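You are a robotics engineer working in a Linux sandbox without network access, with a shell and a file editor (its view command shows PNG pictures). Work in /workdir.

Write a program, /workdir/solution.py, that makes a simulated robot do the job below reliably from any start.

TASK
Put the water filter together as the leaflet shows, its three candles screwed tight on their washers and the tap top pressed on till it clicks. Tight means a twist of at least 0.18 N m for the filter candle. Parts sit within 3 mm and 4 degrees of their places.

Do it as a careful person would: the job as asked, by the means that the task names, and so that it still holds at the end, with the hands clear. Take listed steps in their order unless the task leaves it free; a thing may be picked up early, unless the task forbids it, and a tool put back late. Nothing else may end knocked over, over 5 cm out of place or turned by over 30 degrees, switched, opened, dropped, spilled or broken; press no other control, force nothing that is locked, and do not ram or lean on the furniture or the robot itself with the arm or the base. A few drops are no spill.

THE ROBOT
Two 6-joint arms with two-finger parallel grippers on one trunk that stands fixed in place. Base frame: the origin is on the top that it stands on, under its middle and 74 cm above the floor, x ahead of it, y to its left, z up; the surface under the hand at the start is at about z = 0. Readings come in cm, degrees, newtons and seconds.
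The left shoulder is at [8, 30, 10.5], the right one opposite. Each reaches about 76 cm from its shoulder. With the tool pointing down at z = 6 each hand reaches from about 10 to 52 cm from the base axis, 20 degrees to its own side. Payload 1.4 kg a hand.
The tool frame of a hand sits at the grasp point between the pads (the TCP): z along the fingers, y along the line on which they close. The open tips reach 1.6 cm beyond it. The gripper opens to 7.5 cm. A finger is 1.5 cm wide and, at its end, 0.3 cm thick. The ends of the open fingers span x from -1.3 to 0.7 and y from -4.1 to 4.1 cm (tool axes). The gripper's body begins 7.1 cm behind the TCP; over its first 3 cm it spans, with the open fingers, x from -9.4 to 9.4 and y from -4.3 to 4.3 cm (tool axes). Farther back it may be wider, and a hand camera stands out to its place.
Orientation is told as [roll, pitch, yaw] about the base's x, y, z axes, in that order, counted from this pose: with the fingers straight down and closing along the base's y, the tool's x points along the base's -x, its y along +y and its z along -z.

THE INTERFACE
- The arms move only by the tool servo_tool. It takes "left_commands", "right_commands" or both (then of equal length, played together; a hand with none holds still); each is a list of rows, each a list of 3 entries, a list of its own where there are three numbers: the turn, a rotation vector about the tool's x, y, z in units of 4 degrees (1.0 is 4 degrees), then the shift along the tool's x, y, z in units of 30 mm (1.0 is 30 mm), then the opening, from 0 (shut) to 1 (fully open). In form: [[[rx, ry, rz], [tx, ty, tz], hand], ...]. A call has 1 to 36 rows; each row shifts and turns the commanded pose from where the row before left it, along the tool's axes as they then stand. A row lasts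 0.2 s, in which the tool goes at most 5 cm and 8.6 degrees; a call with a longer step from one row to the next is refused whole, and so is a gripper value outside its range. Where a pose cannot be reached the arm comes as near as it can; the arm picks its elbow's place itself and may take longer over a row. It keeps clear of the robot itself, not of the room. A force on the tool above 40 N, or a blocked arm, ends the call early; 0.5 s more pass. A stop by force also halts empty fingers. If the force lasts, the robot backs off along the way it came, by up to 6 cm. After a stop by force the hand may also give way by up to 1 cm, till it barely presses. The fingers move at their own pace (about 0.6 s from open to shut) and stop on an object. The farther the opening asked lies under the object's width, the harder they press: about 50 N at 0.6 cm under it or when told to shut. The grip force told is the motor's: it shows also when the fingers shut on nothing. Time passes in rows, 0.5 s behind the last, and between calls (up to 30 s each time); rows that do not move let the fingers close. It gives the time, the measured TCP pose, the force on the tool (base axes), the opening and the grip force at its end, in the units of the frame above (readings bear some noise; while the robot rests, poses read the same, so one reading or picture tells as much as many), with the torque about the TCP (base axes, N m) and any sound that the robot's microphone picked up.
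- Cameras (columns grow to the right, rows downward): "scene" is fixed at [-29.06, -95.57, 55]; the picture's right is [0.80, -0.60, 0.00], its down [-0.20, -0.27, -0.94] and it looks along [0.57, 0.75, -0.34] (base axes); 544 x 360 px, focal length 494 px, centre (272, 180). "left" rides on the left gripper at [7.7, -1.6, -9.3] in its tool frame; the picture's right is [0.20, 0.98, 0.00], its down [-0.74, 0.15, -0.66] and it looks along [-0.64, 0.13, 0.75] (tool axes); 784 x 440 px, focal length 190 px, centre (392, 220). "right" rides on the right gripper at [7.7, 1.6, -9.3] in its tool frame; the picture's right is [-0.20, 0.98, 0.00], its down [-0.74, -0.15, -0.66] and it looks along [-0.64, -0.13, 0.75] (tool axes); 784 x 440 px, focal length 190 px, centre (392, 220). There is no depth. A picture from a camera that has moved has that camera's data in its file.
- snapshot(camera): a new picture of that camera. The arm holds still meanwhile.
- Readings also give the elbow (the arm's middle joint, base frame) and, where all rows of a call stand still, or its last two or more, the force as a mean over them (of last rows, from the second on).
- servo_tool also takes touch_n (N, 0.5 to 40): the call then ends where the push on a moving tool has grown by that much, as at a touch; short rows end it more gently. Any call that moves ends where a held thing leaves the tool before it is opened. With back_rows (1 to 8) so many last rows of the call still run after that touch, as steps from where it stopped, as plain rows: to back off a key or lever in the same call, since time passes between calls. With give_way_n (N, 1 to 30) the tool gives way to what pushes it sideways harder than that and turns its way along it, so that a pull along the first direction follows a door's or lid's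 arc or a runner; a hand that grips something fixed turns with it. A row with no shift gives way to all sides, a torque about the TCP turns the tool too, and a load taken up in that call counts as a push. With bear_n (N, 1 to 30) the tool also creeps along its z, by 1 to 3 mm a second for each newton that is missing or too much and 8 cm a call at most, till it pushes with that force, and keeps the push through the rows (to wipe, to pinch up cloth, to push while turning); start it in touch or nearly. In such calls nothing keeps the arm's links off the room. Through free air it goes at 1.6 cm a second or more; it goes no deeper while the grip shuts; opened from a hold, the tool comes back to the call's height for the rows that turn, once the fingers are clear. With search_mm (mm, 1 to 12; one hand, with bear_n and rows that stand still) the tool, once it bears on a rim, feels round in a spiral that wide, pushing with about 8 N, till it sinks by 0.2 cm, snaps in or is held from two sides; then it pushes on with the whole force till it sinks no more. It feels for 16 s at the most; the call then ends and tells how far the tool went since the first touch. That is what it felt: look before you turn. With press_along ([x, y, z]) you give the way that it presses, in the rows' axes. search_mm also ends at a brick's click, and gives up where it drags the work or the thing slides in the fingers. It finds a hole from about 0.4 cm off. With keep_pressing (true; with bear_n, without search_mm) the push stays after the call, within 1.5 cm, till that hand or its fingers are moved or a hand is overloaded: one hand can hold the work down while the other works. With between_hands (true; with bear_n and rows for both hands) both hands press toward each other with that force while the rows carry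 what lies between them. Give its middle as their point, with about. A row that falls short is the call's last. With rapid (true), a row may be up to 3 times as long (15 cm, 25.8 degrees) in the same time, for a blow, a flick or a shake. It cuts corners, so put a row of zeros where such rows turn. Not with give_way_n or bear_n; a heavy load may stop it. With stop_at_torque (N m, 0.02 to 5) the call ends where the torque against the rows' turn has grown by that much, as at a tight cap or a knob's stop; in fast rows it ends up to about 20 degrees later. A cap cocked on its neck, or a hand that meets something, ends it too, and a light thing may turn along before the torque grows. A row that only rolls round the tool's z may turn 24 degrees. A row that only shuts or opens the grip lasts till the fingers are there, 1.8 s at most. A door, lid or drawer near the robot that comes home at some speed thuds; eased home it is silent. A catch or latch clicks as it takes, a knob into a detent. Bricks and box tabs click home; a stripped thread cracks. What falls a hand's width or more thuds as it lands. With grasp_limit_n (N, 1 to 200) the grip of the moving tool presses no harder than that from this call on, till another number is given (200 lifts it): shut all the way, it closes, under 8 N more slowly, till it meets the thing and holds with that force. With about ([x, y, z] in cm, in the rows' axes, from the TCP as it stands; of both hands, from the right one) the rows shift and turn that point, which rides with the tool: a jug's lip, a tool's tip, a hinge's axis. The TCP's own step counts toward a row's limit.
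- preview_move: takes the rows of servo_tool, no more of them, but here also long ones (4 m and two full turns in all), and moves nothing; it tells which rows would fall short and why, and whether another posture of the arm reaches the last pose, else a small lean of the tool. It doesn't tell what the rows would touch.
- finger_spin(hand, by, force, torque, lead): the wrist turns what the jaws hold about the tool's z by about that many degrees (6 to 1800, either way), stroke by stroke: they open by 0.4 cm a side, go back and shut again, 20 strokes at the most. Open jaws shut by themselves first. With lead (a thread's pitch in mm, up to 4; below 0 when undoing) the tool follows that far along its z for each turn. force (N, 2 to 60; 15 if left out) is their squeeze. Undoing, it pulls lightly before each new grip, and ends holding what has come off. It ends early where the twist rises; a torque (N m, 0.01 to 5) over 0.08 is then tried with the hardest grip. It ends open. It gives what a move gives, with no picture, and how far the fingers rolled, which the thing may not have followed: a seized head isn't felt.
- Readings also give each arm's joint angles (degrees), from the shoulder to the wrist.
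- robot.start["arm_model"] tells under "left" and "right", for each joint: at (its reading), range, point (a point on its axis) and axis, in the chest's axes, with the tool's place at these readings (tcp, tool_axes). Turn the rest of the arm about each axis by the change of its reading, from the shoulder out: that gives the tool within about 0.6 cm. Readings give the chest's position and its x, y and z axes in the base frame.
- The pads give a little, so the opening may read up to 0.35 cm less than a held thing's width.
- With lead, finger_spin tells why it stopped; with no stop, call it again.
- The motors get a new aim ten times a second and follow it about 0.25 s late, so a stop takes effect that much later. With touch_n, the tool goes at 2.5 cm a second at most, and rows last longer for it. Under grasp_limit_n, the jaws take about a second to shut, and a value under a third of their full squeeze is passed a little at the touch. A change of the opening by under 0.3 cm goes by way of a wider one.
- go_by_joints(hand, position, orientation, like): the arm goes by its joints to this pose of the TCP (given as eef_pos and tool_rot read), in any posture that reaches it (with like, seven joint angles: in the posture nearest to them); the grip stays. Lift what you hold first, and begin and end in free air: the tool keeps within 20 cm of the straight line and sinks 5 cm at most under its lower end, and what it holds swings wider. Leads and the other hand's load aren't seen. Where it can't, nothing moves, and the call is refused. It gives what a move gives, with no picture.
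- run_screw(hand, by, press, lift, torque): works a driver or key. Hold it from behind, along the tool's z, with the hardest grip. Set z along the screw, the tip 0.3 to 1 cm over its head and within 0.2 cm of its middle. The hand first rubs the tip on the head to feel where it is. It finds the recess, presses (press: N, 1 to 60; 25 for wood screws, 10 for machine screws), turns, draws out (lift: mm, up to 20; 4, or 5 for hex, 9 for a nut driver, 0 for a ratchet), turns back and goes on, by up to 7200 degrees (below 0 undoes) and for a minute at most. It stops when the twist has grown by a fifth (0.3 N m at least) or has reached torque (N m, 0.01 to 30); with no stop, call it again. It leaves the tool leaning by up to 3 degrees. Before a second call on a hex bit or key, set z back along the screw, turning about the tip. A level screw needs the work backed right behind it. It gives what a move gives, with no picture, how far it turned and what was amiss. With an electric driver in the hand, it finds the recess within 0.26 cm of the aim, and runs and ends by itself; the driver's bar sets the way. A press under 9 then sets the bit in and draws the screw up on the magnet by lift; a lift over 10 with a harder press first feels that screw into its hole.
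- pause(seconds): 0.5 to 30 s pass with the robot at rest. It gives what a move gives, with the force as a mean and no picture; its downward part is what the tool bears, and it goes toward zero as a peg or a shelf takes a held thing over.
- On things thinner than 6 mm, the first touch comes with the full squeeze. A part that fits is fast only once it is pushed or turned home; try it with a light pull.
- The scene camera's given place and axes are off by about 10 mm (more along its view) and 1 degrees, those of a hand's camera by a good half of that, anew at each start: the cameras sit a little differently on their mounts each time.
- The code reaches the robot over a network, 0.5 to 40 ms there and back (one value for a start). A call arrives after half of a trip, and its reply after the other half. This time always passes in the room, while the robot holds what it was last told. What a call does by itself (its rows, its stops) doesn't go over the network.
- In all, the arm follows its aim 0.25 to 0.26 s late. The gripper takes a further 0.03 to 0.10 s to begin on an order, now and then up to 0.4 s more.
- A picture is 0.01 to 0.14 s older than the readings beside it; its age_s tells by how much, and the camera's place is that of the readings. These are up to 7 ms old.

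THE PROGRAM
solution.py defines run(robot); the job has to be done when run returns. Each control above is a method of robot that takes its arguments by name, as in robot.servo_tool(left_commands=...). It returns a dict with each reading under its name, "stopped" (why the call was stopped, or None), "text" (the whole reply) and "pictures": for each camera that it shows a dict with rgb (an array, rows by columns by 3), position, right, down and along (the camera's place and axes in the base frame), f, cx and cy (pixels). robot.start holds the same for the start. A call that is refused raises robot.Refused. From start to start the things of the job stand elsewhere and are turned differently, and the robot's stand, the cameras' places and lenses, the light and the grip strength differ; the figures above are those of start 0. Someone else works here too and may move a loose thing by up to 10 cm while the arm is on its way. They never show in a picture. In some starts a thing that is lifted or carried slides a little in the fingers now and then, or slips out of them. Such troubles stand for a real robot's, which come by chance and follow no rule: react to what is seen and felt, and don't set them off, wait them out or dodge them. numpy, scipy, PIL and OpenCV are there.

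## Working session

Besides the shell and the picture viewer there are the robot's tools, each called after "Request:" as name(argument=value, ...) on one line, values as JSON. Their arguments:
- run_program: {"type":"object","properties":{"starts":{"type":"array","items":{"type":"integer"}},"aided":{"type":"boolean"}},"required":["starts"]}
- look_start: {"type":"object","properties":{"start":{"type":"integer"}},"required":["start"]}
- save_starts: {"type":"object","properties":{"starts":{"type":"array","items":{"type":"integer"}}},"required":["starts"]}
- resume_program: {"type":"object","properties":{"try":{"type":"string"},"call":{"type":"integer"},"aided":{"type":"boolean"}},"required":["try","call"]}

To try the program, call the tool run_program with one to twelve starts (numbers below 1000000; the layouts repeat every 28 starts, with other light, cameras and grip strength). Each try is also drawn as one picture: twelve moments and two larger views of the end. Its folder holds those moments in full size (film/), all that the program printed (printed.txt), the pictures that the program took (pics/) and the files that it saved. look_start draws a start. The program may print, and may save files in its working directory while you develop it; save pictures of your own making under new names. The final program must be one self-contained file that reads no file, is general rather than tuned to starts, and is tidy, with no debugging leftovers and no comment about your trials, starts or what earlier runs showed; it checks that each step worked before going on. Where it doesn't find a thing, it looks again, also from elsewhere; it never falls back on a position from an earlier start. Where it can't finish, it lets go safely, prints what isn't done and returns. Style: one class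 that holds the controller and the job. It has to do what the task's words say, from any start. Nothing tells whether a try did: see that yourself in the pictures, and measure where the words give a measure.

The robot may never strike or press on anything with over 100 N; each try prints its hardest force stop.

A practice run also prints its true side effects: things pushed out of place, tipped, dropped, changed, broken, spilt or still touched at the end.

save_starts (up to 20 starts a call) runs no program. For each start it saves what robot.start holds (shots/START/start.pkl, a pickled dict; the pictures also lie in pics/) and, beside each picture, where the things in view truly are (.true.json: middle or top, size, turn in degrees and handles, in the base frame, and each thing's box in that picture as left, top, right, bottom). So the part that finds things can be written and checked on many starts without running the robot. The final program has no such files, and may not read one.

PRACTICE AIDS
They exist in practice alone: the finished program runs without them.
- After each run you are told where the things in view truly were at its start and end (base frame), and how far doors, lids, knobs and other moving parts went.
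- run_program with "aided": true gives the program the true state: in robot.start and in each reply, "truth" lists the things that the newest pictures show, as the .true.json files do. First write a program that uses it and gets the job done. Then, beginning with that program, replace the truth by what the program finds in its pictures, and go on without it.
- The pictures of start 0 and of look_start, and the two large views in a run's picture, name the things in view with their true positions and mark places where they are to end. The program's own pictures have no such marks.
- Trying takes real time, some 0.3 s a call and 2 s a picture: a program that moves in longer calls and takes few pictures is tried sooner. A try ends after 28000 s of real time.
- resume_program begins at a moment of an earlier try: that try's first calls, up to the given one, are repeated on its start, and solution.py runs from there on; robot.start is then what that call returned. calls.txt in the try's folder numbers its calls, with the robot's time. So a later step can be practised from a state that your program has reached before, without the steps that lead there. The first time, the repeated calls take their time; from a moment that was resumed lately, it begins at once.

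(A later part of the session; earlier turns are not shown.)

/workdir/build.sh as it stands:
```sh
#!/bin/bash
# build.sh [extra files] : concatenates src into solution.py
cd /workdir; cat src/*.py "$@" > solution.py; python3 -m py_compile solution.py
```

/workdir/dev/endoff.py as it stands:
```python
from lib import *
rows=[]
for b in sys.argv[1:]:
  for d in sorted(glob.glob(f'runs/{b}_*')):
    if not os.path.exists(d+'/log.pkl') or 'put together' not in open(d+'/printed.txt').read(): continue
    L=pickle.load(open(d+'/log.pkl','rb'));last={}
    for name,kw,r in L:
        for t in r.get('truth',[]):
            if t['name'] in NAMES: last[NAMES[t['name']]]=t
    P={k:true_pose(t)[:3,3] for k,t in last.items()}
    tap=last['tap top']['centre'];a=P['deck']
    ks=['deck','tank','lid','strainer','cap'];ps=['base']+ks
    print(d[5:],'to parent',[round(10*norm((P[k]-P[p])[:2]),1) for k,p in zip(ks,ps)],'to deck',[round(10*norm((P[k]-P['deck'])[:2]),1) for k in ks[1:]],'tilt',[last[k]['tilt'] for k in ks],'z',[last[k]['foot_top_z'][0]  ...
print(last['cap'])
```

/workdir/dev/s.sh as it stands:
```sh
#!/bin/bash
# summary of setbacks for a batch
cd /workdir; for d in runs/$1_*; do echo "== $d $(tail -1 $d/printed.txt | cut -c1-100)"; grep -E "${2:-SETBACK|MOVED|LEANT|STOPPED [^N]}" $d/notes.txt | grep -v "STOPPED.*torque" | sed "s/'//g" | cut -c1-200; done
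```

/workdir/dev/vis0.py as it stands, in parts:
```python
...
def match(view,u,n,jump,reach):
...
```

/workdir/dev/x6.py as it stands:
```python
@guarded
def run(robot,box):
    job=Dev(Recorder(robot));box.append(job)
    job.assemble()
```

```bash
cd /workdir; python3 dev/endoff.py 041 | tail -15; ./build.sh dev/harness.py dev/x6.py
```

```text
041_start627 to parent [np.float64(1.0), np.float64(2.3), np.float64(1.0), np.float64(0.0), np.float64(0.0)] to deck [np.float64(2.3), np.float64(2.9), np.float64(2.9), np.float64(2.9)] tilt [0, 0, 0, 0, 0] z [15.3, 16.4, 26.9, 27.9, 30.0]
041_start636 to parent [np.float64(1.6), np.float64(0.5), np.float64(0.0), np.float64(1.0), np.float64(0.0)] to deck [np.float64(0.5), np.float64(0.5), np.float64(0.5), np.float64(0.5)] tilt [0, 0, 0, 0, 0] z [15.3, 16.4, 26.9, 27.9, 30.0]
041_start637 to parent [np.float64(0.9), np.float64(2.1), np.float64(0.0), np.float64(1.0), np.float64(1.4)] to deck [np.float64(2.1), np.float64(2.1), np.float64(1.2), np.float64(2.6)] tilt [0, 0, 0, 0, 0] z [15.3, 16.4, 26.9, 27.9, 30.0]
041_start639 to parent [np.float64(0.4), np.float64(1.2), np.float64(0.0), np.float64(1.0), np.float64(1.0)] to deck [np.float64(1.2), np.float64(1.2), np.float64(0.8), np.float64(0.3)] tilt [0, 0, 0, 0, 0] z [15.3, 16.4, 26.9, 27.9, 30.0]
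041_start640 to parent [np.float64(0.9), np.float64(1.6), np.float64(1.0), np.float64(1.4), np.float64(0.0)] to deck [np.float64(1.6), np.float64(1.0), np.float64(2.3), np.float64(2.3)] tilt [0, 0, 0, 0, 0] z [15.3, 16.4, 26.9, 27.9, 30.0]
041_start641 to parent [np.float64(0.8), np.float64(1.9), np.float64(1.0), np.float64(0.0), np.float64(1.0)] to deck [np.float64(1.9), np.float64(2.5), np.float64(2.5), np.float64(2.0)] tilt [0, 0, 0, 0, 0] z [15.3, 16.4, 26.9, 27.9, 30.0]
041_start642 to parent [np.float64(1.3), np.float64(0.1), np.float64(0.0), np.float64(0.0), np.float64(1.0)] to deck [np.float64(0.1), np.float64(0.1), np.float64(0.1), np.float64(1.0)] tilt [0, 0, 0, 0, 0] z [15.3, 16.4, 26.9, 27.9, 30.0]
041_start643 to parent [np.float64(1.7), np.float64(0.3), np.float64(1.0), np.float64(1.0), np.float64(0.0)] to deck [np.float64(0.3), np.float64(0.8), np.float64(1.2), np.float64(1.2)] tilt [0, 0, 0, 0, 0] z [15.3, 16.4, 26.9, 27.9, 30.0]
041_start644 to parent [np.float64(1.1), np.float64(1.5), np.float64(0.0), np.float64(1.4), np.float64(0.0)] to deck [np.float64(1.5), np.float64(1.5), np.float64(2.9), np.float64(2.9)] tilt [0, 0, 0, 0, 0] z [15.3, 16.4, 26.9, 27.9, 30.0]
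041_start645 to parent [np.float64(1.3), np.float64(0.1), np.float64(1.0), np.float64(0.0), np.float64(1.4)] to deck [np.float64(0.1), np.float64(0.9), np.float64(0.9), np.float64(1.0)] tilt [0, 0, 0, 0, 0] z [15.3, 16.4, 26.9, 27.9, 30.0]
{'name': 'filler cap', 'centre': [37.9, 41.0, 31.5], 'size': [8.2, 8.2, 3.0], 'yaw': 138.0, 'tilt': 0, 'foot_top_z': [30.0, 33.0]}
```

Request:
run_program(starts=[638,623,646,647,648,649,650,651,652,653,654,655], aided=true)

```text
start 638: the program ran to its end; ended at 1020 s after 652 calls; force stops 0; side effects: none; picture: runs/042_start638/film.png
truly, at the start (base frame, cm): water filter base middle [36.0, 12.5, 8.8], turned -91.0 degrees; tap seal middle [26.3, -1.8, 1.3], turned 72.0 degrees; candle deck middle [27.6, 39.6, 2.1], turned -179.0 degrees; sealing washer middle [19.3, -7.1, 0.4], turned 44.0 degrees; sealing washer middle [6.8, 5.6, 0.4], turned -175.0 degrees; sealing washer middle [17.1, 2.5, 0.4], turned -27.0 degrees; upper tank middle [49.0, 35.1, 5.6], turned 104.0 degrees; filter lid middle [25.5, -20.5, 1.4], turned -90.0 degrees; strainer cup middle [42.1, -7.5, 1.4], turned -38.0 degrees; filler cap middle [41.4, -19.7, 1.5], turned -102.0 degrees; tap top middle [9.8, -13.0, 1.6], turned 39.0 degrees; filter candle middle [15.0, 24.5, 4.2], turned -66.0 degrees; filter candle middle [57.2, 18.8, 4.2], turned 139.0 degrees; filter candle middle [15.8, 10.5, 4.2], turned -16.0 degrees; idli mould middle [41.5, -37.3, 2.1], turned -110.0 degrees; idli mould middle [25.0, -38.3, 2.1], turned -55.0 degrees
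truly, at the end (base frame, cm): water filter base middle [35.5, 13.3, 8.8], turned -98.0 degrees; candle deck middle [37.0, 13.9, 17.4], turned 21.0 degrees; upper tank middle [37.4, 13.0, 22.0], turned 79.0 degrees; filter lid middle [37.5, 13.0, 28.3], turned -42.0 degrees; strainer cup middle [37.5, 13.0, 29.3], turned -57.0 degrees; filler cap middle [37.6, 13.0, 31.5], turned -80.0 degrees; tap top middle [25.3, 14.9, 8.7], turned 127.0 degrees; filter candle middle [33.2, 13.7, 21.4], turned -144.0 degrees; filter candle middle [40.0, 16.3, 21.4], turned 146.0 degrees; idli mould middle [25.0, -38.3, 2.1], turned -55.0 degrees; idli mould middle [22.9, -54.0, 2.1], turned -90.0 degrees; steamer hood middle [46.0, -55.0, 8.8], turned -90.0 degrees; idli mould middle [41.5, -37.3, 2.1], turned -110.0 degrees; post knob middle [18.0, -67.0, 1.1], turned -90.0 degrees
The water filter is put together.

start 623: the program ran to its end; ended at 945 s after 621 calls; force stops 0; side effects: none; picture: runs/042_start623/film.png
truly, at the start (base frame, cm): water filter base middle [39.7, 5.0, 8.8], turned -90.0 degrees; tap seal middle [54.2, -5.7, 1.3], turned -69.0 degrees; candle deck middle [32.3, 35.9, 2.1], turned -96.0 degrees; sealing washer middle [34.6, 19.6, 0.4], turned 80.0 degrees; sealing washer middle [29.5, -12.0, 0.4], turned 99.0 degrees; sealing washer middle [14.4, -13.5, 0.4], turned 125.0 degrees; upper tank middle [53.0, 24.7, 5.6], turned -5.0 degrees; filter lid middle [30.5, -25.5, 1.4], turned -90.0 degrees; strainer cup middle [40.9, -9.8, 1.4], turned -88.0 degrees; filler cap middle [47.5, -25.4, 1.5], turned -62.0 degrees; tap top middle [54.8, 11.4, 1.6], turned -179.0 degrees; filter candle middle [18.2, 6.2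, 4.2], turned 41.0 degrees; filter candle middle [25.1, 20.9, 4.2], turned -149.0 degrees; filter candle middle [9.9, 1.1, 4.2], turned 124.0 degrees; idli mould middle [46.5, -42.3, 2.1], turned -110.0 degrees; idli mould middle [30.0, -43.3, 2.1], turned -55.0 degrees
truly, at the end (base frame, cm): water filter base middle [39.4, 6.1, 8.8], turned -100.0 degrees; candle deck middle [42.1, 5.6, 17.4], turned -101.0 degrees; upper tank middle [41.2, 5.8, 22.0], turned -32.0 degrees; filter lid middle [41.2, 5.8, 28.3], turned -61.0 degrees; strainer cup middle [41.2, 5.7, 29.3], turned -105.0 degrees; filler cap middle [41.1, 5.7, 31.5], turned -27.0 degrees; tap top middle [29.2, 8.0, 8.7], turned -139.0 degrees; filter candle middle [37.1, 6.6, 21.4], turned -135.0 degrees; filter candle middle [43.9, 9.0, 21.4], turned 177.0 degrees; idli mould middle [30.0, -43.3, 2.1], turned -55.0 degrees; idli mould middle [27.9, -59.0, 2.1], turned -90.0 degrees; idli mould middle [46.5, -42.3, 2.1], turned -110.0 degrees; steamer hood middle [51.0, -60.0, 8.8], turned -90.0 degrees; post knob middle [23.0, -72.0, 1.1], turned -90.0 degrees
The water filter is put together.

start 646: the program ran to its end; ended at 845 s after 558 calls; force stops 0; side effects: none; picture: runs/042_start646/film.png
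truly, at the start (base frame, cm): water filter base middle [40.8, 13.5, 8.8], turned -90.0 degrees; candle deck middle [25.6, 45.6, 2.1], turned 52.0 degrees; sealing washer middle [24.2, 12.3, 0.4], turned -87.0 degrees; sealing washer middle [20.4, 6.1, 0.4], turned 11.0 degrees; sealing washer middle [24.4, 26.7, 0.4], turned -73.0 degrees; upper tank middle [59.9, 35.5, 5.6], turned -86.0 degrees; filter lid middle [32.1, -13.1, 1.4], turned -89.0 degrees; strainer cup middle [49.3, -2.4, 1.4], turned -85.0 degrees; filler cap middle [49.1, -13.1, 1.5], turned -97.0 degrees; tap top middle [41.4, -0.1, 1.6], turned -86.0 degrees; filter candle middle [13.2, 11.4, 4.2], turned 79.0 degrees; filter candle middle [33.5, 28.0, 4.2], turned -104.0 degrees; filter candle middle [12.7, -10.0, 4.2], turned -61.0 degrees; idli mould middle [46.5, -32.3, 2.1], turned -110.0 degrees; idli mould middle [30.0, -33.3, 2.1], turned -55.0 degrees; steamer hood middle [51.0, -50.0, 8.8], turned -90.0 degrees
truly, at the end (base frame, cm): water filter base middle [40.5, 14.4, 8.8], turned -98.0 degrees; candle deck middle [42.0, 15.0, 17.4], turned 22.0 degrees; upper tank middle [42.4, 14.2, 22.0], turned -107.0 degrees; filter lid middle [42.4, 14.2, 28.3], turned -63.0 degrees; strainer cup middle [42.4, 14.2, 29.3], turned -114.0 degrees; filler cap middle [42.4, 14.2, 31.5], turned -91.0 degrees; tap top middle [30.3, 15.8, 8.7], turned -118.0 degrees; filter candle middle [38.2, 14.8, 21.4], turned 67.0 degrees; filter candle middle [43.9, 10.3, 21.4], turned -155.0 degrees; filter candle middle [45.0, 17.5, 21.4], turned -19.0 degrees; idli mould middle [27.9, -49.0, 2.1], turned -90.0 degrees; idli mould middle [30.0, -33.3, 2.1], turned -55.0 degrees; post knob middle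 [23.0, -62.0, 1.1], turned -90.0 degrees; steamer hood middle [51.0, -50.0, 8.8], turned -90.0 degrees; idli mould middle [46.5, -32.3, 2.1], turned -110.0 degrees; steamer dish middle [37.5, -66.0, 7.9], turned -90.0 degrees
The water filter is put together.

start 647: the program ran to its end; ended at 821 s after 549 calls; force stops 0; side effects: none; picture: runs/042_start647/film.png
truly, at the start (base frame, cm): water filter base middle [39.1, 12.3, 8.8], turned -88.0 degrees; candle deck middle [29.5, 44.6, 2.1], turned -114.0 degrees; sealing washer middle [19.9, 17.1, 0.4], turned -174.0 degrees; sealing washer middle [30.1, -13.9, 0.4], turned -74.0 degrees; sealing washer middle [31.2, -4.8, 0.4], turned -76.0 degrees; upper tank middle [60.8, 35.2, 5.6], turned 74.0 degrees; filter lid middle [18.0, -12.9, 1.4], turned 90.0 degrees; strainer cup middle [49.1, -4.2, 1.4], turned -11.0 degrees; filler cap middle [50.8, -16.7, 1.5], turned -82.0 degrees; tap top middle [13.0, 1.1, 1.6], turned 110.0 degrees; filter candle middle [11.6, 14.9, 4.2], turned -104.0 degrees; filter candle middle [31.3, 26.9, 4.2], turned -102.0 degrees; filter candle middle [19.0, 25.4, 4.2], turned -122.0 degrees; idli mould middle [46.5, -32.3, 2.1], turned -110.0 degrees; idli mould middle [30.0, -33.3, 2.1], turned -55.0 degrees; steamer hood middle [51.0, -50.0, 8.8], turned -90.0 degrees
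truly, at the end (base frame, cm): water filter base middle [38.8, 12.6, 8.8], turned -91.0 degrees; candle deck middle [40.2, 11.8, 17.4], turned 148.0 degrees; upper tank middle [40.8, 12.6, 22.0], turned 35.0 degrees; filter lid middle [40.8, 12.5, 28.3], turned 139.0 degrees; strainer cup middle [40.9, 12.5, 29.3], turned -53.0 degrees; filler cap middle [40.9, 12.5, 31.5], turned -77.0 degrees; tap top middle [28.5, 12.8, 8.7], turned 169.0 degrees; filter candle middle [42.9, 16.1, 21.4], turned -119.0 degrees; filter candle middle [36.5, 12.7, 21.4], turned -162.0 degrees; idli mould middle [27.9, -49.0, 2.1], turned -90.0 degrees; idli mould middle [30.0, -33.3, 2.1], turned -55.0 degrees; steamer hood middle [51.0, -50.0, 8.8], turned -90.0 degrees; idli mould middle [46.5, -32.3, 2.1], turned -110.0 degrees; steamer dish middle [37.5, -66.0, 7.9], turned -90.0 degrees; peg block middle [23.2, -71.0, 0.8], turned -90.0 degrees
The water filter is put together.

start 648: the simulator could not run this start; take another

start 649: the program ran to its end; ended at 826 s after 544 calls; force stops 0; side effects: none; picture: runs/042_start649/film.png
truly, at the start (base frame, cm): water filter base middle [37.8, 4.8, 8.8], turned -89.0 degrees; tap seal middle [34.4, -10.9, 1.3], turned 87.0 degrees; candle deck middle [32.3, 35.5, 2.1], turned -88.0 degrees; sealing washer middle [14.3, 13.7, 0.4], turned -107.0 degrees; sealing washer middle [24.0, -10.9, 0.4], turned 160.0 degrees; sealing washer middle [18.9, 4.1, 0.4], turned 158.0 degrees; upper tank middle [55.3, 27.3, 5.6], turned -44.0 degrees; filter lid middle [30.5, -25.5, 1.4], turned -90.0 degrees; strainer cup middle [43.0, -10.8, 1.4], turned 174.0 degrees; filler cap middle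 [46.3, -23.5, 1.5], turned 126.0 degrees; tap top middle [9.9, -0.2, 1.6], turned -7.0 degrees; filter candle middle [36.5, 20.0, 4.2], turned -7.0 degrees; filter candle middle [16.3, -3.6, 4.2], turned -4.0 degrees; filter candle middle [17.0, 25.0, 4.2], turned 87.0 degrees; idli mould middle [46.5, -42.3, 2.1], turned -110.0 degrees; idli mould middle [30.0, -43.3, 2.1], turned -55.0 degrees
truly, at the end (base frame, cm): water filter base middle [37.6, 5.8, 8.8], turned -98.0 degrees; candle deck middle [40.3, 5.4, 17.4], turned -99.0 degrees; upper tank middle [39.5, 5.5, 22.0], turned -84.0 degrees; filter lid middle [39.5, 5.4, 28.3], turned -64.0 degrees; strainer cup middle [39.6, 5.4, 29.3], turned 128.0 degrees; filler cap middle [39.5, 5.4, 31.5], turned 162.0 degrees; tap top middle [27.4, 7.2, 8.7], turned 52.0 degrees; filter candle middle [35.3, 6.1, 21.4], turned 13.0 degrees; idli mould middle [30.0, -43.3, 2.1], turned -55.0 degrees; idli mould middle [27.9, -59.0, 2.1], turned -90.0 degrees; idli mould middle [46.5, -42.3, 2.1], turned -110.0 degrees; steamer hood middle [51.0, -60.0, 8.8], turned -90.0 degrees
The water filter is put together.

start 650: the program ran to its end; ended at 881 s after 563 calls; force stops 0; side effects: none; picture: runs/042_start650/film.png
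truly, at the start (base frame, cm): water filter base middle [39.7, 5.0, 8.8], turned -90.0 degrees; tap seal middle [19.0, -0.3, 1.3], turned 57.0 degrees; candle deck middle [26.0, 34.8, 2.1], turned 169.0 degrees; sealing washer middle [33.0, -12.3, 0.4], turned -128.0 degrees; sealing washer middle [22.2, -7.7, 0.4], turned -130.0 degrees; sealing washer middle [24.4, 2.8, 0.4], turned -93.0 degrees; upper tank middle [51.5, 27.9, 5.6], turned 43.0 degrees; filter lid middle [30.5, -25.5, 1.4], turned -90.0 degrees; strainer cup middle [49.4, -10.1, 1.4], turned 6.0 degrees; filler cap middle [47.3, -26.5, 1.5], turned 116.0 degrees; tap top middle [17.8, -16.5, 1.6], turned 34.0 degrees; filter candle middle [29.5, 19.1, 4.2], turned 61.0 degrees; filter candle middle [17.0, 8.7, 4.2], turned -106.0 degrees; filter candle middle [18.2, 17.1, 4.2], turned -61.0 degrees; idli mould middle [46.5, -42.3, 2.1], turned -110.0 degrees; idli mould middle [30.0, -43.3, 2.1], turned -55.0 degrees
truly, at the end (base frame, cm): water filter base middle [39.6, 5.5, 8.8], turned -95.0 degrees; candle deck middle [41.0, 6.2, 17.4], turned 25.0 degrees; upper tank middle [41.5, 5.3, 22.0], turned 9.0 degrees; filter lid middle [41.5, 5.3, 28.3], turned -61.0 degrees; strainer cup middle [41.6, 5.3, 29.3], turned 27.0 degrees; filler cap middle [41.5, 5.3, 31.5], turned 152.0 degrees; tap top middle [29.2, 6.4, 8.7], turned 83.0 degrees; filter candle middle [43.8, 8.8, 21.4], turned -47.0 degrees; filter candle middle [37.2, 5.7, 21.4], turned -2.0 degrees; idli mould middle [30.0, -43.3, 2.1], turned -55.0 degrees; idli mould middle [27.9, -59.0, 2.1], turned -90.0 degrees; idli mould middle [46.5, -42.3, 2.1], turned -110.0 degrees; steamer hood middle [51.0, -60.0, 8.8],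 turned -90.0 degrees; post knob middle [23.0, -72.0, 1.1], turned -90.0 degrees
The water filter is put together.

start 651: the program ran to its end; ended at 842 s after 563 calls; force stops 0; side effects: none; picture: runs/042_start651/film.png
truly, at the start (base frame, cm): water filter base middle [39.7, 5.0, 8.8], turned -90.0 degrees; tap seal middle [54.2, -5.7, 1.3], turned -69.0 degrees; candle deck middle [32.3, 35.9, 2.1], turned -96.0 degrees; sealing washer middle [34.6, 19.6, 0.4], turned 80.0 degrees; sealing washer middle [29.5, -12.0, 0.4], turned 99.0 degrees; sealing washer middle [14.4, -13.5, 0.4], turned 125.0 degrees; upper tank middle [53.0, 24.7, 5.6], turned -5.0 degrees; filter lid middle [30.5, -25.5, 1.4], turned -90.0 degrees; strainer cup middle [40.9, -9.8, 1.4], turned -88.0 degrees; filler cap middle [47.5, -25.4, 1.5], turned -62.0 degrees; tap top middle [54.8, 11.4, 1.6], turned -179.0 degrees; filter candle middle [18.2, 6.2, 4.2], turned 41.0 degrees; filter candle middle [25.1, 20.9, 4.2], turned -149.0 degrees; filter candle middle [9.9, 1.1, 4.2], turned 124.0 degrees; idli mould middle [46.5, -42.3, 2.1], turned -110.0 degrees; idli mould middle [30.0, -43.3, 2.1], turned -55.0 degrees
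truly, at the end (base frame, cm): water filter base middle [39.4, 5.7, 8.8], turned -97.0 degrees; candle deck middle [42.1, 5.4, 17.4], turned -98.0 degrees; upper tank middle [41.3, 5.5, 22.0], turned -29.0 degrees; filter lid middle [41.2, 5.5, 28.3], turned -62.0 degrees; strainer cup middle [41.2, 5.5, 29.3], turned -105.0 degrees; filler cap middle [41.1, 5.4, 31.5], turned -22.0 degrees; tap top middle [29.1, 7.0, 8.7], turned -136.0 degrees; filter candle middle [43.8, 8.9, 21.4], turned 146.0 degrees; filter candle middle [37.1, 6.1, 21.4], turned -172.0 degrees; idli mould middle [30.0, -43.3, 2.1], turned -55.0 degrees; idli mould middle [27.9, -59.0, 2.1], turned -90.0 degrees; idli mould middle [46.5, -42.3, 2.1], turned -110.0 degrees; steamer hood middle [51.0, -60.0, 8.8], turned -90.0 degrees; post knob middle [23.0, -72.0, 1.1], turned -90.0 degrees
The water filter is put together.

start 652: the program ran to its end; ended at 912 s after 553 calls; force stops 0; side effects: none; picture: runs/042_start652/film.png
truly, at the start (base frame, cm): water filter base middle [40.0, 2.8, 8.8], turned -90.0 degrees; tap seal middle [8.8, 1.5, 1.3], turned -38.0 degrees; candle deck middle [32.9, 34.5, 2.1], turned -90.0 degrees; sealing washer middle [7.9, -10.1, 0.4], turned 63.0 degrees; sealing washer middle [21.9, -8.3, 0.4], turned -8.0 degrees; upper tank middle [55.6, 29.2, 5.6], turned -71.0 degrees; filter lid middle [30.5, -25.5, 1.4], turned -90.0 degrees; strainer cup middle [49.7, -12.8, 1.4], turned -89.0 degrees; filler cap middle [48.5, -26.8, 1.5], turned -72.0 degrees; tap top middle [8.4, -3.7, 1.6], turned 149.0 degrees; filter candle middle [22.8, 16.6, 4.2], turned -4.0 degrees; filter candle middle [15.5, 23.0, 4.2], turned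 -152.0 degrees; filter candle middle [18.5, -0.4, 4.2], turned 62.0 degrees; idli mould middle [46.5, -42.3, 2.1], turned -110.0 degrees; idli mould middle [30.0, -43.3, 2.1], turned -55.0 degrees; water filter leaflet middle [66.9, -15.0, 13.3], turned -90.0 degrees
truly, at the end (base frame, cm): water filter base middle [39.8, 3.1, 8.8], turned -93.0 degrees; candle deck middle [42.5, 2.9, 17.4], turned -94.0 degrees; upper tank middle [41.7, 2.9, 22.0], turned -122.0 degrees; filter lid middle [41.8, 3.0, 28.3], turned -64.0 degrees; strainer cup middle [41.7, 3.0, 29.3], turned -78.0 degrees; filler cap middle [41.7, 2.9, 31.5], turned -32.0 degrees; tap top middle [29.5, 3.6, 8.7], turned 36.0 degrees; filter candle middle [37.5, 3.2, 21.4], turned -63.0 degrees; filter candle middle [44.0, 6.5, 21.4], turned 145.0 degrees; filter candle middle [43.5, -0.8, 21.4], turned 77.0 degrees; idli mould middle [30.0, -43.3, 2.1], turned -55.0 degrees; idli mould middle [27.9, -59.0, 2.1], turned -90.0 degrees; idli mould middle [46.5, -42.3, 2.1], turned -110.0 degrees; steamer hood middle [51.0, -60.0, 8.8], turned -90.0 degrees; post knob middle [23.0, -72.0, 1.1], turned -90.0 degrees
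The water filter is put together.

start 653: the program ran to its end; ended at 883 s after 562 calls; force stops 0; side effects: none; picture: runs/042_start653/film.png
truly, at the start (base frame, cm): water filter base middle [40.8, 2.8, 8.8], turned -94.0 degrees; candle deck middle [25.9, 34.6, 2.1], turned -165.0 degrees; sealing washer middle [35.9, -15.1, 0.4], turned 28.0 degrees; sealing washer middle [20.1, 1.2, 0.4], turned 178.0 degrees; sealing washer middle [22.6, -7.8, 0.4], turned -140.0 degrees; upper tank middle [56.5, 29.5, 5.6], turned -162.0 degrees; filter lid middle [21.7, -24.0, 1.4], turned -94.0 degrees; strainer cup middle [50.0, -14.7, 1.4], turned -94.0 degrees; filler cap middle [46.7, -25.3, 1.5], turned 176.0 degrees; tap top middle [12.8, 0.4, 1.6], turned 59.0 degrees; filter candle middle [24.4, 18.4, 4.2], turned -80.0 degrees; filter candle middle [41.6, 21.5, 4.2], turned -97.0 degrees; filter candle middle [15.8, 15.6, 4.2], turned -49.0 degrees; idli mould middle [46.5, -42.3, 2.1], turned -110.0 degrees; idli mould middle [30.0, -43.3, 2.1], turned -55.0 degrees; water filter leaflet middle [66.9, -15.0, 13.3], turned -90.0 degrees
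truly, at the end (base frame, cm): water filter base middle [40.9, 3.3, 8.8], turned -97.0 degrees; candle deck middle [42.1, 2.3, 17.4], turned 142.0 degrees; upper tank middle [42.8, 3.0, 22.0], turned 174.0 degrees; filter lid middle [42.8, 3.0, 28.3], turned -55.0 degrees; strainer cup middle [42.9, 3.0, 29.3], turned -74.0 degrees; filler cap middle [42.9, 3.1, 31.5], turned -150.0 degrees; tap top middle [30.6, 4.6, 8.7], turned 154.0 degrees; filter candle middle [38.5, 3.6, 21.4], turned -144.0 degrees; filter candle middle [45.2, 6.4, 21.4], turned -136.0 degrees; idli mould middle [30.0, -43.3, 2.1], turned -55.0 degrees; idli mould middle [27.9, -59.0, 2.1], turned -90.0 degrees; idli mould middle [46.5, -42.3, 2.1], turned -110.0 degrees; steamer hood middle [51.0, -60.0, 8.8], turned -90.0 degrees
The water filter is put together.

start 654: the program ran to its end; ended at 942 s after 590 calls; force stops 0; side effects: none; picture: runs/042_start654/film.png
truly, at the start (base frame, cm): water filter base middle [39.7, 0.0, 8.8], turned -90.0 degrees; tap seal middle [54.1, -2.8, 1.3], turned 34.0 degrees; candle deck middle [34.4, 30.2, 2.1], turned -94.0 degrees; sealing washer middle [14.7, -16.2, 0.4], turned 106.0 degrees; sealing washer middle [10.9, 4.4, 0.4], turned 38.0 degrees; sealing washer middle [22.9, -8.2, 0.4], turned 80.0 degrees; upper tank middle [65.2, 14.5, 5.6], turned -9.0 degrees; filter lid middle [31.3, -30.5, 1.4], turned -90.0 degrees; strainer cup middle [47.4, -17.8, 1.4], turned -57.0 degrees; filler cap middle [48.1, -30.8, 1.5], turned -104.0 degrees; tap top middle [37.9, -17.5, 1.6], turned -79.0 degrees; filter candle middle [21.1, 5.8, 4.2], turned -50.0 degrees; filter candle middle [44.8, 15.6, 4.2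], turned 166.0 degrees; filter candle middle [25.3, 14.0, 4.2], turned -65.0 degrees; idli mould middle [46.5, -47.3, 2.1], turned -110.0 degrees; idli mould middle [30.0, -48.3, 2.1], turned -55.0 degrees
truly, at the end (base frame, cm): water filter base middle [39.4, 1.3, 8.8], turned -101.0 degrees; candle deck middle [42.1, 0.8, 17.4], turned -101.0 degrees; upper tank middle [41.3, 0.9, 22.0], turned -36.0 degrees; filter lid middle [41.4, 0.9, 28.3], turned -63.0 degrees; strainer cup middle [41.4, 1.0, 29.3], turned -31.0 degrees; filler cap middle [41.4, 0.9, 31.5], turned -65.0 degrees; tap top middle [29.2, 3.2, 8.7], turned -133.0 degrees; filter candle middle [37.1, 1.7, 21.4], turned -17.0 degrees; filter candle middle [43.9, 4.1, 21.4], turned -43.0 degrees; idli mould middle [30.0, -48.3, 2.1], turned -55.0 degrees; idli mould middle [27.9, -64.0, 2.1], turned -90.0 degrees; idli mould middle [46.5, -47.3, 2.1], turned -110.0 degrees
The water filter is put together.

start 655: the program ran to its end; ended at 914 s after 593 calls; force stops 0; side effects: none; picture: runs/042_start655/film.png
truly, at the start (base frame, cm): water filter base middle [39.7, 0.0, 8.8], turned -90.0 degrees; tap seal middle [54.3, -5.6, 1.3], turned -13.0 degrees; candle deck middle [24.1, 29.1, 2.1], turned 168.0 degrees; sealing washer middle [20.2, -15.1, 0.4], turned 93.0 degrees; sealing washer middle [42.4, -15.6, 0.4], turned -150.0 degrees; sealing washer middle [15.5, -25.6, 0.4], turned 11.0 degrees; upper tank middle [53.6, 24.3, 5.6], turned -179.0 degrees; filter lid middle [32.4, -29.0, 1.4], turned -96.0 degrees; strainer cup middle [51.3, -17.7, 1.4], turned -88.0 degrees; filler cap middle [49.4, -30.2, 1.5], turned -122.0 degrees; tap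 top middle [18.9, -6.7, 1.6], turned -58.0 degrees; filter candle middle [39.4, 18.7, 4.2], turned 165.0 degrees; filter candle middle [21.7, 1.3, 4.2], turned 166.0 degrees; filter candle middle [27.7, -15.8, 4.2], turned -4.0 degrees; idli mould middle [46.5, -47.3, 2.1], turned -110.0 degrees; idli mould middle [30.0, -48.3, 2.1], turned -55.0 degrees
truly, at the end (base frame, cm): water filter base middle [39.9, 0.8, 8.8], turned -96.0 degrees; candle deck middle [41.4, 1.4, 17.4], turned 23.0 degrees; upper tank middle [41.9, 0.6, 22.0], turned 152.0 degrees; filter lid middle [41.9, 0.6, 28.3], turned -71.0 degrees; strainer cup middle [41.9, 0.6, 29.3], turned -64.0 degrees; filler cap middle [41.9, 0.6, 31.5], turned -81.0 degrees; tap top middle [29.6, 1.9, 8.7], turned -63.0 degrees; filter candle middle [37.6, 1.1, 21.4], turned 176.0 degrees; filter candle middle [44.2, 4.0, 21.4], turned 1.0 degrees; idli mould middle [30.0, -48.3, 2.1], turned -55.0 degrees; idli mould middle [27.9, -64.0, 2.1], turned -90.0 degrees; idli mould middle [46.5, -47.3, 2.1], turned -110.0 degrees
The water filter is put together.
```

```bash
cd /workdir; dev/s.sh 042 2>/dev/null; python3 dev/endoff.py 042 2>/dev/null | sed 's/np.float64//g; s/[()]//g' | cut -c1-130; awk 'length>120{print FILENAME": "FNR": "length}' src/*.py; grep -n "self.note(" src/*.py | cut -c1-110
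```

```text
== runs/042_start623 The water filter is put together.
26 SETBACK the right hand was held up [place, fetch, pick, insist_on_arrival]
302 servo_tool HEARD None STOPPED stopped in row 1 (left hand): the held thing left the tool; the commanded pose is now the measured one
302 SETBACK the candle has slipped out of the fingers [place, hover, come_near, go, play]
== runs/042_start638 The water filter is put together.
21 MOVED upper tank [49.0, 35.1, 5.6] [44.9, 31.0, 5.6] 104.0 104.0 0 ([48.3, 40.62, 19.48], [18.88, -17.77, 13.74])
308 SETBACK no free path for the left hand [screw_down, screw, come_near, go]
551 SETBACK the tank does not go in [place, insert]
== runs/042_start646 The water filter is put together.
== runs/042_start647 The water filter is put together.
479 servo_tool HEARD thud STOPPED stopped in row 15 (left hand): the held thing left the tool; the commanded pose is now the measured one
479 SETBACK the lid has slipped out of the fingers [place, hover, come_near, go, play]
== runs/042_start649 The water filter is put together.
== runs/042_start650 The water filter is put together.
== runs/042_start651 The water filter is put together.
== runs/042_start652 The water filter is put together.
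== runs/042_start653 The water filter is put together.
535 servo_tool HEARD thud STOPPED stopped in row 14 (right hand): the held thing left the tool; the commanded pose is now the measured one
535 SETBACK the cap has slipped out of the fingers [place, set_down, hover, come_near, go, play]
== runs/042_start654 The water filter is put together.
52 MOVED tap top [37.9, -17.5, 1.6] [34.3, -10.2, 1.6] -79.0 -75.0 0 ([37.01, -18.6, 8.37], [21.43, -42.83, 35.62])
53 SETBACK the tap top is not where it was [place, fetch, pick, come_near, confirm]
== runs/042_start655 The water filter is put together.
388 servo_tool HEARD None STOPPED stopped in row 9 (left hand): the held thing left the tool; the commanded pose is now the measured one
388 SETBACK the candle has slipped out of the fingers [place, hover, come_near, go, play]
042_start623 to parent [1.6, 1.2, 0.0, 1.0, 1.0] to deck [1.2, 1.2, 1.3, 2.2] tilt [0, 0, 0, 0, 0] z [15.3, 16.4, 26.9, 27.9, 30.0
042_start638 to parent [1.0, 1.9, 1.0, 0.0, 1.0] to deck [1.9, 2.6, 2.6, 3.5] tilt [0, 0, 0, 0, 0] z [15.3, 16.4, 26.9, 27.9, 30.0
042_start646 to parent [1.1, 1.2, 0.0, 0.0, 0.0] to deck [1.2, 1.2, 1.2, 1.2] tilt [0, 0, 0, 0, 0] z [15.3, 16.4, 26.9, 27.9, 30.0
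042_start647 to parent [1.0, 2.1, 1.0, 1.0, 0.0] to deck [2.1, 1.8, 2.8, 2.8] tilt [0, 0, 0, 0, 0] z [15.3, 16.4, 26.9, 27.9, 30.0
042_start649 to parent [1.4, 0.3, 1.0, 1.0, 1.0] to deck [0.3, 1.3, 1.5, 1.3] tilt [0, 0, 0, 0, 0] z [15.3, 16.4, 26.9, 27.9, 30.0
042_start650 to parent [1.4, 2.4, 0.0, 1.0, 1.0] to deck [2.4, 2.4, 3.1, 2.4] tilt [0, 0, 0, 0, 0] z [15.3, 16.4, 26.9, 27.9, 30.0
042_start651 to parent [1.3, 0.1, 1.0, 0.0, 1.4] to deck [0.1, 1.1, 1.1, 2.4] tilt [0, 0, 0, 0, 0] z [15.3, 16.4, 26.9, 27.9, 30.0
042_start652 to parent [1.3, 0.6, 1.4, 1.0, 1.0] to deck [0.6, 1.1, 0.4, 0.6] tilt [0, 0, 0, 0, 0] z [15.3, 16.4, 26.9, 27.9, 30.0
042_start653 to parent [1.7, 2.2, 0.0, 1.0, 1.0] to deck [2.2, 2.2, 3.2, 3.5] tilt [0, 0, 0, 0, 0] z [15.3, 16.4, 26.9, 27.9, 30.0
042_start654 to parent [1.6, 0.5, 1.0, 1.0, 1.0] to deck [0.5, 1.0, 1.0, 1.0] tilt [0, 0, 0, 0, 0] z [15.3, 16.4, 26.9, 27.9, 30.0
042_start655 to parent [0.6, 2.0, 0.0, 0.0, 0.0] to deck [2.0, 2.0, 2.0, 2.0] tilt [0, 0, 0, 0, 0] z [15.3, 16.4, 26.9, 27.9, 30.0
{'name': 'filler cap', 'centre': [41.9, 0.6, 31.5], 'size': [8.2, 8.2, 3.0], 'yaw': -81.0, 'tilt': 0, 'foot_top_z': [30.0, 33.0]}
src/b_parts.py: 33: 123
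src/d_class.py: 36: 126
src/e_seeing.py: 13: 122
src/e_seeing.py: 160: 123
src/e_seeing.py: 231: 126
src/e_seeing.py: 271: 124
src/f_moving.py: 24: 122
src/f_moving.py: 61: 124
src/f_moving.py: 333: 123
src/g_planning.py: 71: 125
src/h_handling.py: 126: 122
src/i_screwing.py: 47: 121
src/e_seeing.py:57:        self.note("mount", view.hand, fit, guess)
src/e_seeing.py:125:                self.note("mishap", part, fit, other)
src/e_seeing.py:137:            self.note("try", view, base, shifts, fit)
src/e_seeing.py:166:        self.note("look", hand, view)
src/e_seeing.py:274:                self.note("try", view, part, place, fit)
src/f_moving.py:172:        self.note("settle", hand, goal)
src/f_moving.py:353:            self.note("study", part, view, fits, total)
src/h_handling.py:45:        self.note("shut", hand, part)
src/h_handling.py:81:            self.note("hover", hand, part, seat)
src/h_handling.py:94:        self.note("lower", hand, part, seat, up, wiggle)
src/h_handling.py:143:            self.note("seated", hand, part, seat)
src/i_screwing.py:32:        self.note("swing", hand, candle, reached)
src/i_screwing.py:77:            self.note("stroke", turned, candle.pose[:3, 3])
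src/j_job.py:35:            self.note("plan", relay)
src/j_job.py:41:        self.note("plan", plan)
src/j_job.py:76:            self.note("setback", Setback("does not sit right"))
src/j_job.py:111:                self.note("setback", trouble)
src/j_job.py:138:                self.note("step", steps[0])
```

```bash
cd /workdir; python3 dev/t43.py 042_start638:308 041_start637:378 041_start636:19; awk '$1>=515 && $1<=580' runs/042_start638/notes.txt | sed "s/'//g" | cut -c1-200 | head -70
```

```text
042_start638:308 left held None refused 0 wall 52
  from [-24.   4.  60.  77.  -1.   0.] [37. 17. 30.] {'all': np.float64(2.7), 'joint': np.float64(4.0), 'candle': np.float64(4.0)}
  to [-50.  10.  74.  85. -76. -82.] [38. 16. 29.] {'all': np.float64(-0.7), 'joint': np.float64(-0.7)}
   1.8 [0, 0, 0] 0.1
   1.3 [0, 0, 0] 0.0
   0.9 [0, 0, 0] 0.0
041_start637:378 left held None refused 0 wall 52
  from [-39. -10.  79.  76.  -3.  -5.] [28. 12. 29.] {'all': np.float64(2.1), 'joint': np.float64(5.1), 'candle': np.float64(4.0)}
  to [-67.  -2.  89.  87. -76. -85.] [29. 11. 29.] {'all': np.float64(-2.0), 'joint': np.float64(-2.0)}
   1.8 [0, 0, 0] 0.1
   1.3 [0, 0, 0] 0.0
   0.9 [0, 0, 0] 0.0
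041_start636:19 left held None refused 0 wall 47
  from [-5.  6. 97. 40.  9. 10.] [47. 24. 16.] {'all': np.float64(3.3), 'joint': np.float64(13.5), 'tank': np.float64(4.0)}
  to [ -6.  17. 107.  20.   8.   9.] [50. 23.  6.] {'all': np.float64(-1.0), 'joint': np.float64(15.5), 'tank': np.float64(2.2)}
   1.8 [0, 0, 0] 0.0
   1.3 [0, 0, 0] 0.0
   0.9 [0, 0, 0] 0.0
516 shut 0.31 51.9 [-0.5, 0.4, -0.1] tip 9.19 [([44.9, 31.2, 5.7], 1)]
517 MISS 1.41 [-0.6, 0.3, -2.5]
518 look left tank n80 sh0.84 col0.99 sur7 ok
521 look left tank n74 sh0.80 col0.98 sur3 ok
523 look left tank n57 sh0.79 col0.98 sur2 ok
523 hover tank est [-0.2  -0.    1.41] [ 0.2  0.6 -0.1] sig [0.09 0.08 0.08] true [0.39 0.15 1.  ] 2 0 F [0.8, -0.1, 0.5]
524 hover tank est [-0.14 -0.05  1.43] [ 0.   0.5 -0.1] sig [0.09 0.08 0.08] true [0.52 0.11 1.  ] 1 0 F [-0.1, -0.3, -0.5]
525 hover tank est [-0.14 -0.05  1.43] [ 0.   0.5 -0.1] sig [0.09 0.08 0.08] true [0.52 0.11 1.  ] 1 0 F [0.5, -0.5, -0.9]
527 lower tank est [-0.12 -0.1   1.07] [ 0.2 -0.7 -0.2] sig [0.09 0.08 0.08] true [0.44 0.07 1.  ] 0 0 F [-0.8, 1.9, 1.2] 0.32 0
528 lower tank est [ 0.46 -0.1   1.02] [ 0.  -1.6 -0.4] sig [0.09 0.08 0.08] true [0.88 0.09 0.8 ] 1 0 F [1.0, 1.1, 0.4] 0.32 0.3
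529 lower tank est [ 0.43 -0.17  0.98] [-0.1 -1.7 -0.3] sig [0.09 0.08 0.08] true [ 0.84 -0.05  0.8 ] 1 0 F [-1.7, 0.3, -1.5] 0.32 0.5
530 look left tank n55 sh0.76 col0.98 sur10 ok
532 look left tank n57 sh0.76 col0.98 sur4 ok
532 hover tank est [ 0.06 -0.1   1.65] [-0.1 -0.6  0. ] sig [0.09 0.08 0.08] true [0.66 0.08 1.5 ] 0 0 F [-0.5, 0.8, -2.1]
533 hover tank est [ 0.05 -0.13  1.67] [-0.1 -0.6 -0.1] sig [0.09 0.08 0.08] true [0.66 0.08 1.5 ] 0 0 F [0.3, -0.1, -2.3]
534 hover tank est [-0.02 -0.02  1.58] [ 0.  -0.2  0.1] sig [0.09 0.08 0.08] true [0.66 0.08 1.3 ] 1 0 F [0.2, -0.1, -0.4]
535 lower tank est [0.42 0.02 1.01] [ 0.1 -1.5 -0. ] sig [0.09 0.08 0.08] true [0.97 0.13 0.9 ] 1 0 F [-1.0, 0.3, -1.6] 0.32 0
536 lower tank est [ 0.62 -0.06  1.05] [-0.  -1.8 -0.4] sig [0.09 0.08 0.08] true [1.11 0.09 0.8 ] 1 0 F [-0.2, -0.1, 0.0] 0.32 0.3
537 lower tank est [ 0.61 -0.02  1.04] [-0.  -1.7 -0.2] sig [0.09 0.08 0.08] true [1.11 0.09 0.8 ] 1 0 F [-0.4, 0.3, -1.5] 0.32 0.5
538 look left tank n57 sh0.79 col0.98 sur6 ok
540 look left tank n57 sh0.78 col0.98 sur4 ok
540 hover tank est [ 0.03 -0.12  1.55] [-0.4 -0.1 -0.2] sig [0.09 0.08 0.08] true [0.66 0.08 1.3 ] 1 0 F [-1.4, 0.0, -3.7]
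541 hover tank est [ 0.02 -0.06  1.52] [-0.4 -0.1  0. ] sig [0.09 0.08 0.08] true [0.66 0.08 1.3 ] 1 0 F [0.2, 0.2, -2.3]
542 lower tank est [ 0.39 -0.04  1.07] [-0.1 -1.2 -0.2] sig [0.09 0.08 0.08] true [0.97 0.13 0.9 ] 0 0 F [-0.2, 0.1, 0.5] 0.32 0
543 lower tank est [ 0.54 -0.1   1.08] [-0.2 -1.6 -0.4] sig [0.09 0.08 0.08] true [1.06 0.18 0.9 ] 1 0 F [-0.1, -0.7, -0.3] 0.32 0.3
544 lower tank est [0.59 0.01 1.04] [-0.1 -1.5 -0.3] sig [0.09 0.08 0.08] true [1.11 0.09 0.9 ] 1 0 F [-0.8, -0.2, -0.8] 0.32 0.5
545 look left tank n57 sh0.77 col0.96 sur6 ok
547 look left tank n58 sh0.78 col0.98 sur3 ok
547 hover tank est [0.09 0.05 1.6 ] [-0.2 -0.2  0. ] sig [0.09 0.08 0.08] true [0.79 0.26 1.4 ] 1 0 F [-1.5, 0.3, -2.7]
548 lower tank est [0.37 0.02 1.08] [ 0.  -0.8 -0.1] sig [0.09 0.08 0.08] true [1.01 0.27 1.  ] 0 0 F [-0.1, -0.3, 0.0] 0.32 0
549 lower tank est [ 0.47 -0.07  1.07] [-0.  -1.3 -0.3] sig [0.09 0.08 0.08] true [1.06 0.18 0.9 ] 0 0 F [-0.2, -0.3, 0.0] 0.32 0.3
550 lower tank est [0.55 0.01 1.1 ] [-0.1 -1.3 -0.2] sig [0.09 0.08 0.08] true [1.11 0.09 0.9 ] 0 0 F [-0.4, -0.5, -0.3] 0.32 0.5
551 look left tank n57 sh0.75 col0.96 sur4 ok
551 SETBACK the tank does not go in [place, insert]
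553 look left tank n61 sh0.86 col0.98 sur2 ok
555 look left tank n74 sh0.79 col0.98 sur1 ok
557 look left tank n40 sh0.85 col0.98 sur14 ok
558 lower tank est [0.45 0.1  0.14] [ 0.2 -0.8 -0.1] sig [0.36 0.39 0.09] true None 0 None F [0.2, 0.2, -0.3] -0.3 0.0
561 MISS 0.96 [0.4, -0.1, 0.5]
562 look left 
562 plan tank [44.5 36.3  0. ] left 1.72  tilt 48 yaw 20 
564 look left 
566 look left tank n56 sh0.93 col0.99 sur2 ok
570 shut 0.3 52.0 [-1.0, -0.9, 1.3] tip 9.28 [([46.4, 35.8, 5.6], 0)]
571 MISS 1.33 [0.0, -0.4, -2.6]
572 look left tank n81 sh0.90 col1.00 sur3 ok
574 look left tank n77 sh0.91 col0.98 sur1 ok
576 look left tank n59 sh0.85 col0.99 sur2 ok
576 hover tank est [-0.07  0.05  1.45] [ 0.4  0.8 -0.6] sig [0.09 0.08 0.08] true [0.21 0.08 1.3 ] 1 0 F [0.1, -0.1, -0.9]
577 lower tank est [-0.05 -0.12  0.5 ] [ 0.   0.3 -0.1] sig [0.09 0.08 0.08] true [ 0.18 -0.06  0.5 ] 0 0 F [-0.8, 0.9, -3.0] 0.32 0
578 lower tank est [-0.05 -0.13  0.  ] [-0.   0.1 -0.3] sig [0.09 0.08 0.08] true [ 0.18 -0.06 -0.  ] 0 0 F [-0.2, 0.4, 1.5] -0.35 0
```

```bash
cd /workdir; cat > dev/errs.py <<'EOF'
import re,glob,sys,numpy as np,collections
np.set_printoptions(linewidth=200,suppress=True,precision=2)
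E=collections.defaultdict(list)
for f in sorted(sum([glob.glob(f'runs/{b}_*/notes.txt') for b in sys.argv[1:]],[])):
    cur=None;rounds=0;prev=''
    for l in open(f):
        m=re.match(r'(\d+) (hover|lower|seated) ([a-z ]+) est \[(.*?)\] \[(.*?)\] sig \[.*?\] true (\[(.*?)\]|None)',l)
        if not m: continue
        what,kind=m[2],m[3]
        if what=='hover' and m[7]: last=np.array(m[4].split(),float)-np.array(m[7].split(),float)
        if what=='lower' and prev=='hover':
            rounds+=1
            if rounds==1: first=last
        if what=='seated' and rounds: E[kind].append((*first,rounds,int(f.split('start')[1].split('/')[0])));rounds=0
        prev=what
for k,v in E.items():
    v=np.array(v);print(f'{k:9s}',len(v),'mean',v[:,:3].mean(0),'sd',v[:,:3].std(0),'max',abs(v[:,:3]).max(0),'rounds',np.bincount(v[:,3].astype(int))[1:],[(int(r[4]),r[:3].round(1).tolist()) for r in v if r[3]>1])
EOF
python3 dev/errs.py 036 038 039 041 042
```

```text
seal      53 mean [-0.06  0.02 -0.08] sd [0.1  0.09 0.04] max [0.44 0.3  0.17] rounds [49  2  1  0  1] [(613, [-0.3, 0.3, 0.0]), (627, [-0.1, -0.2, 0.0]), (639, [-0.1, -0.1, -0.1]), (644, [-0.0, -0.1, -0.1])]
tap top   51 mean [-0.03  0.01 -0.03] sd [0.07 0.07 0.04] max [0.18 0.15 0.14] rounds [51] []
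deck      50 mean [-0.08  0.03  0.13] sd [0.09 0.07 0.12] max [0.26 0.18 0.32] rounds [50] []
washer    150 mean [ 0.02 -0.02  0.01] sd [0.09 0.08 0.04] max [0.26 0.24 0.12] rounds [148   1   0   0   1] [(615, [0.2, -0.1, 0.1]), (643, [0.2, -0.1, 0.1])]
candle    149 mean [0.02 0.01 0.02] sd [0.08 0.1  0.05] max [0.22 0.3  0.25] rounds [147   2] [(624, [0.1, -0.0, 0.2]), (642, [0.2, 0.1, 0.0])]
tank      50 mean [-0.22 -0.04  0.12] sd [0.12 0.12 0.09] max [0.66 0.47 0.43] rounds [46  0  0  1  2  0  0  0  0  0  0  0  1] [(76, [-0.4, 0.1, 0.4]), (91, [-0.5, 0.0, 0.2]), (617, [-0.4, -0.5, 0.3]), (638, [-0.7, -0.2, 0.4])]
lid       49 mean [-0.   -0.06  0.14] sd [0.07 0.07 0.07] max [0.18 0.22 0.34] rounds [49] []
strainer  49 mean [0.08 0.04 0.25] sd [0.12 0.08 0.3 ] max [0.32 0.22 0.77] rounds [49] []
cap       49 mean [ 0.24 -0.04  0.56] sd [0.22 0.13 0.31] max [0.59 0.3  0.98] rounds [49] []
```

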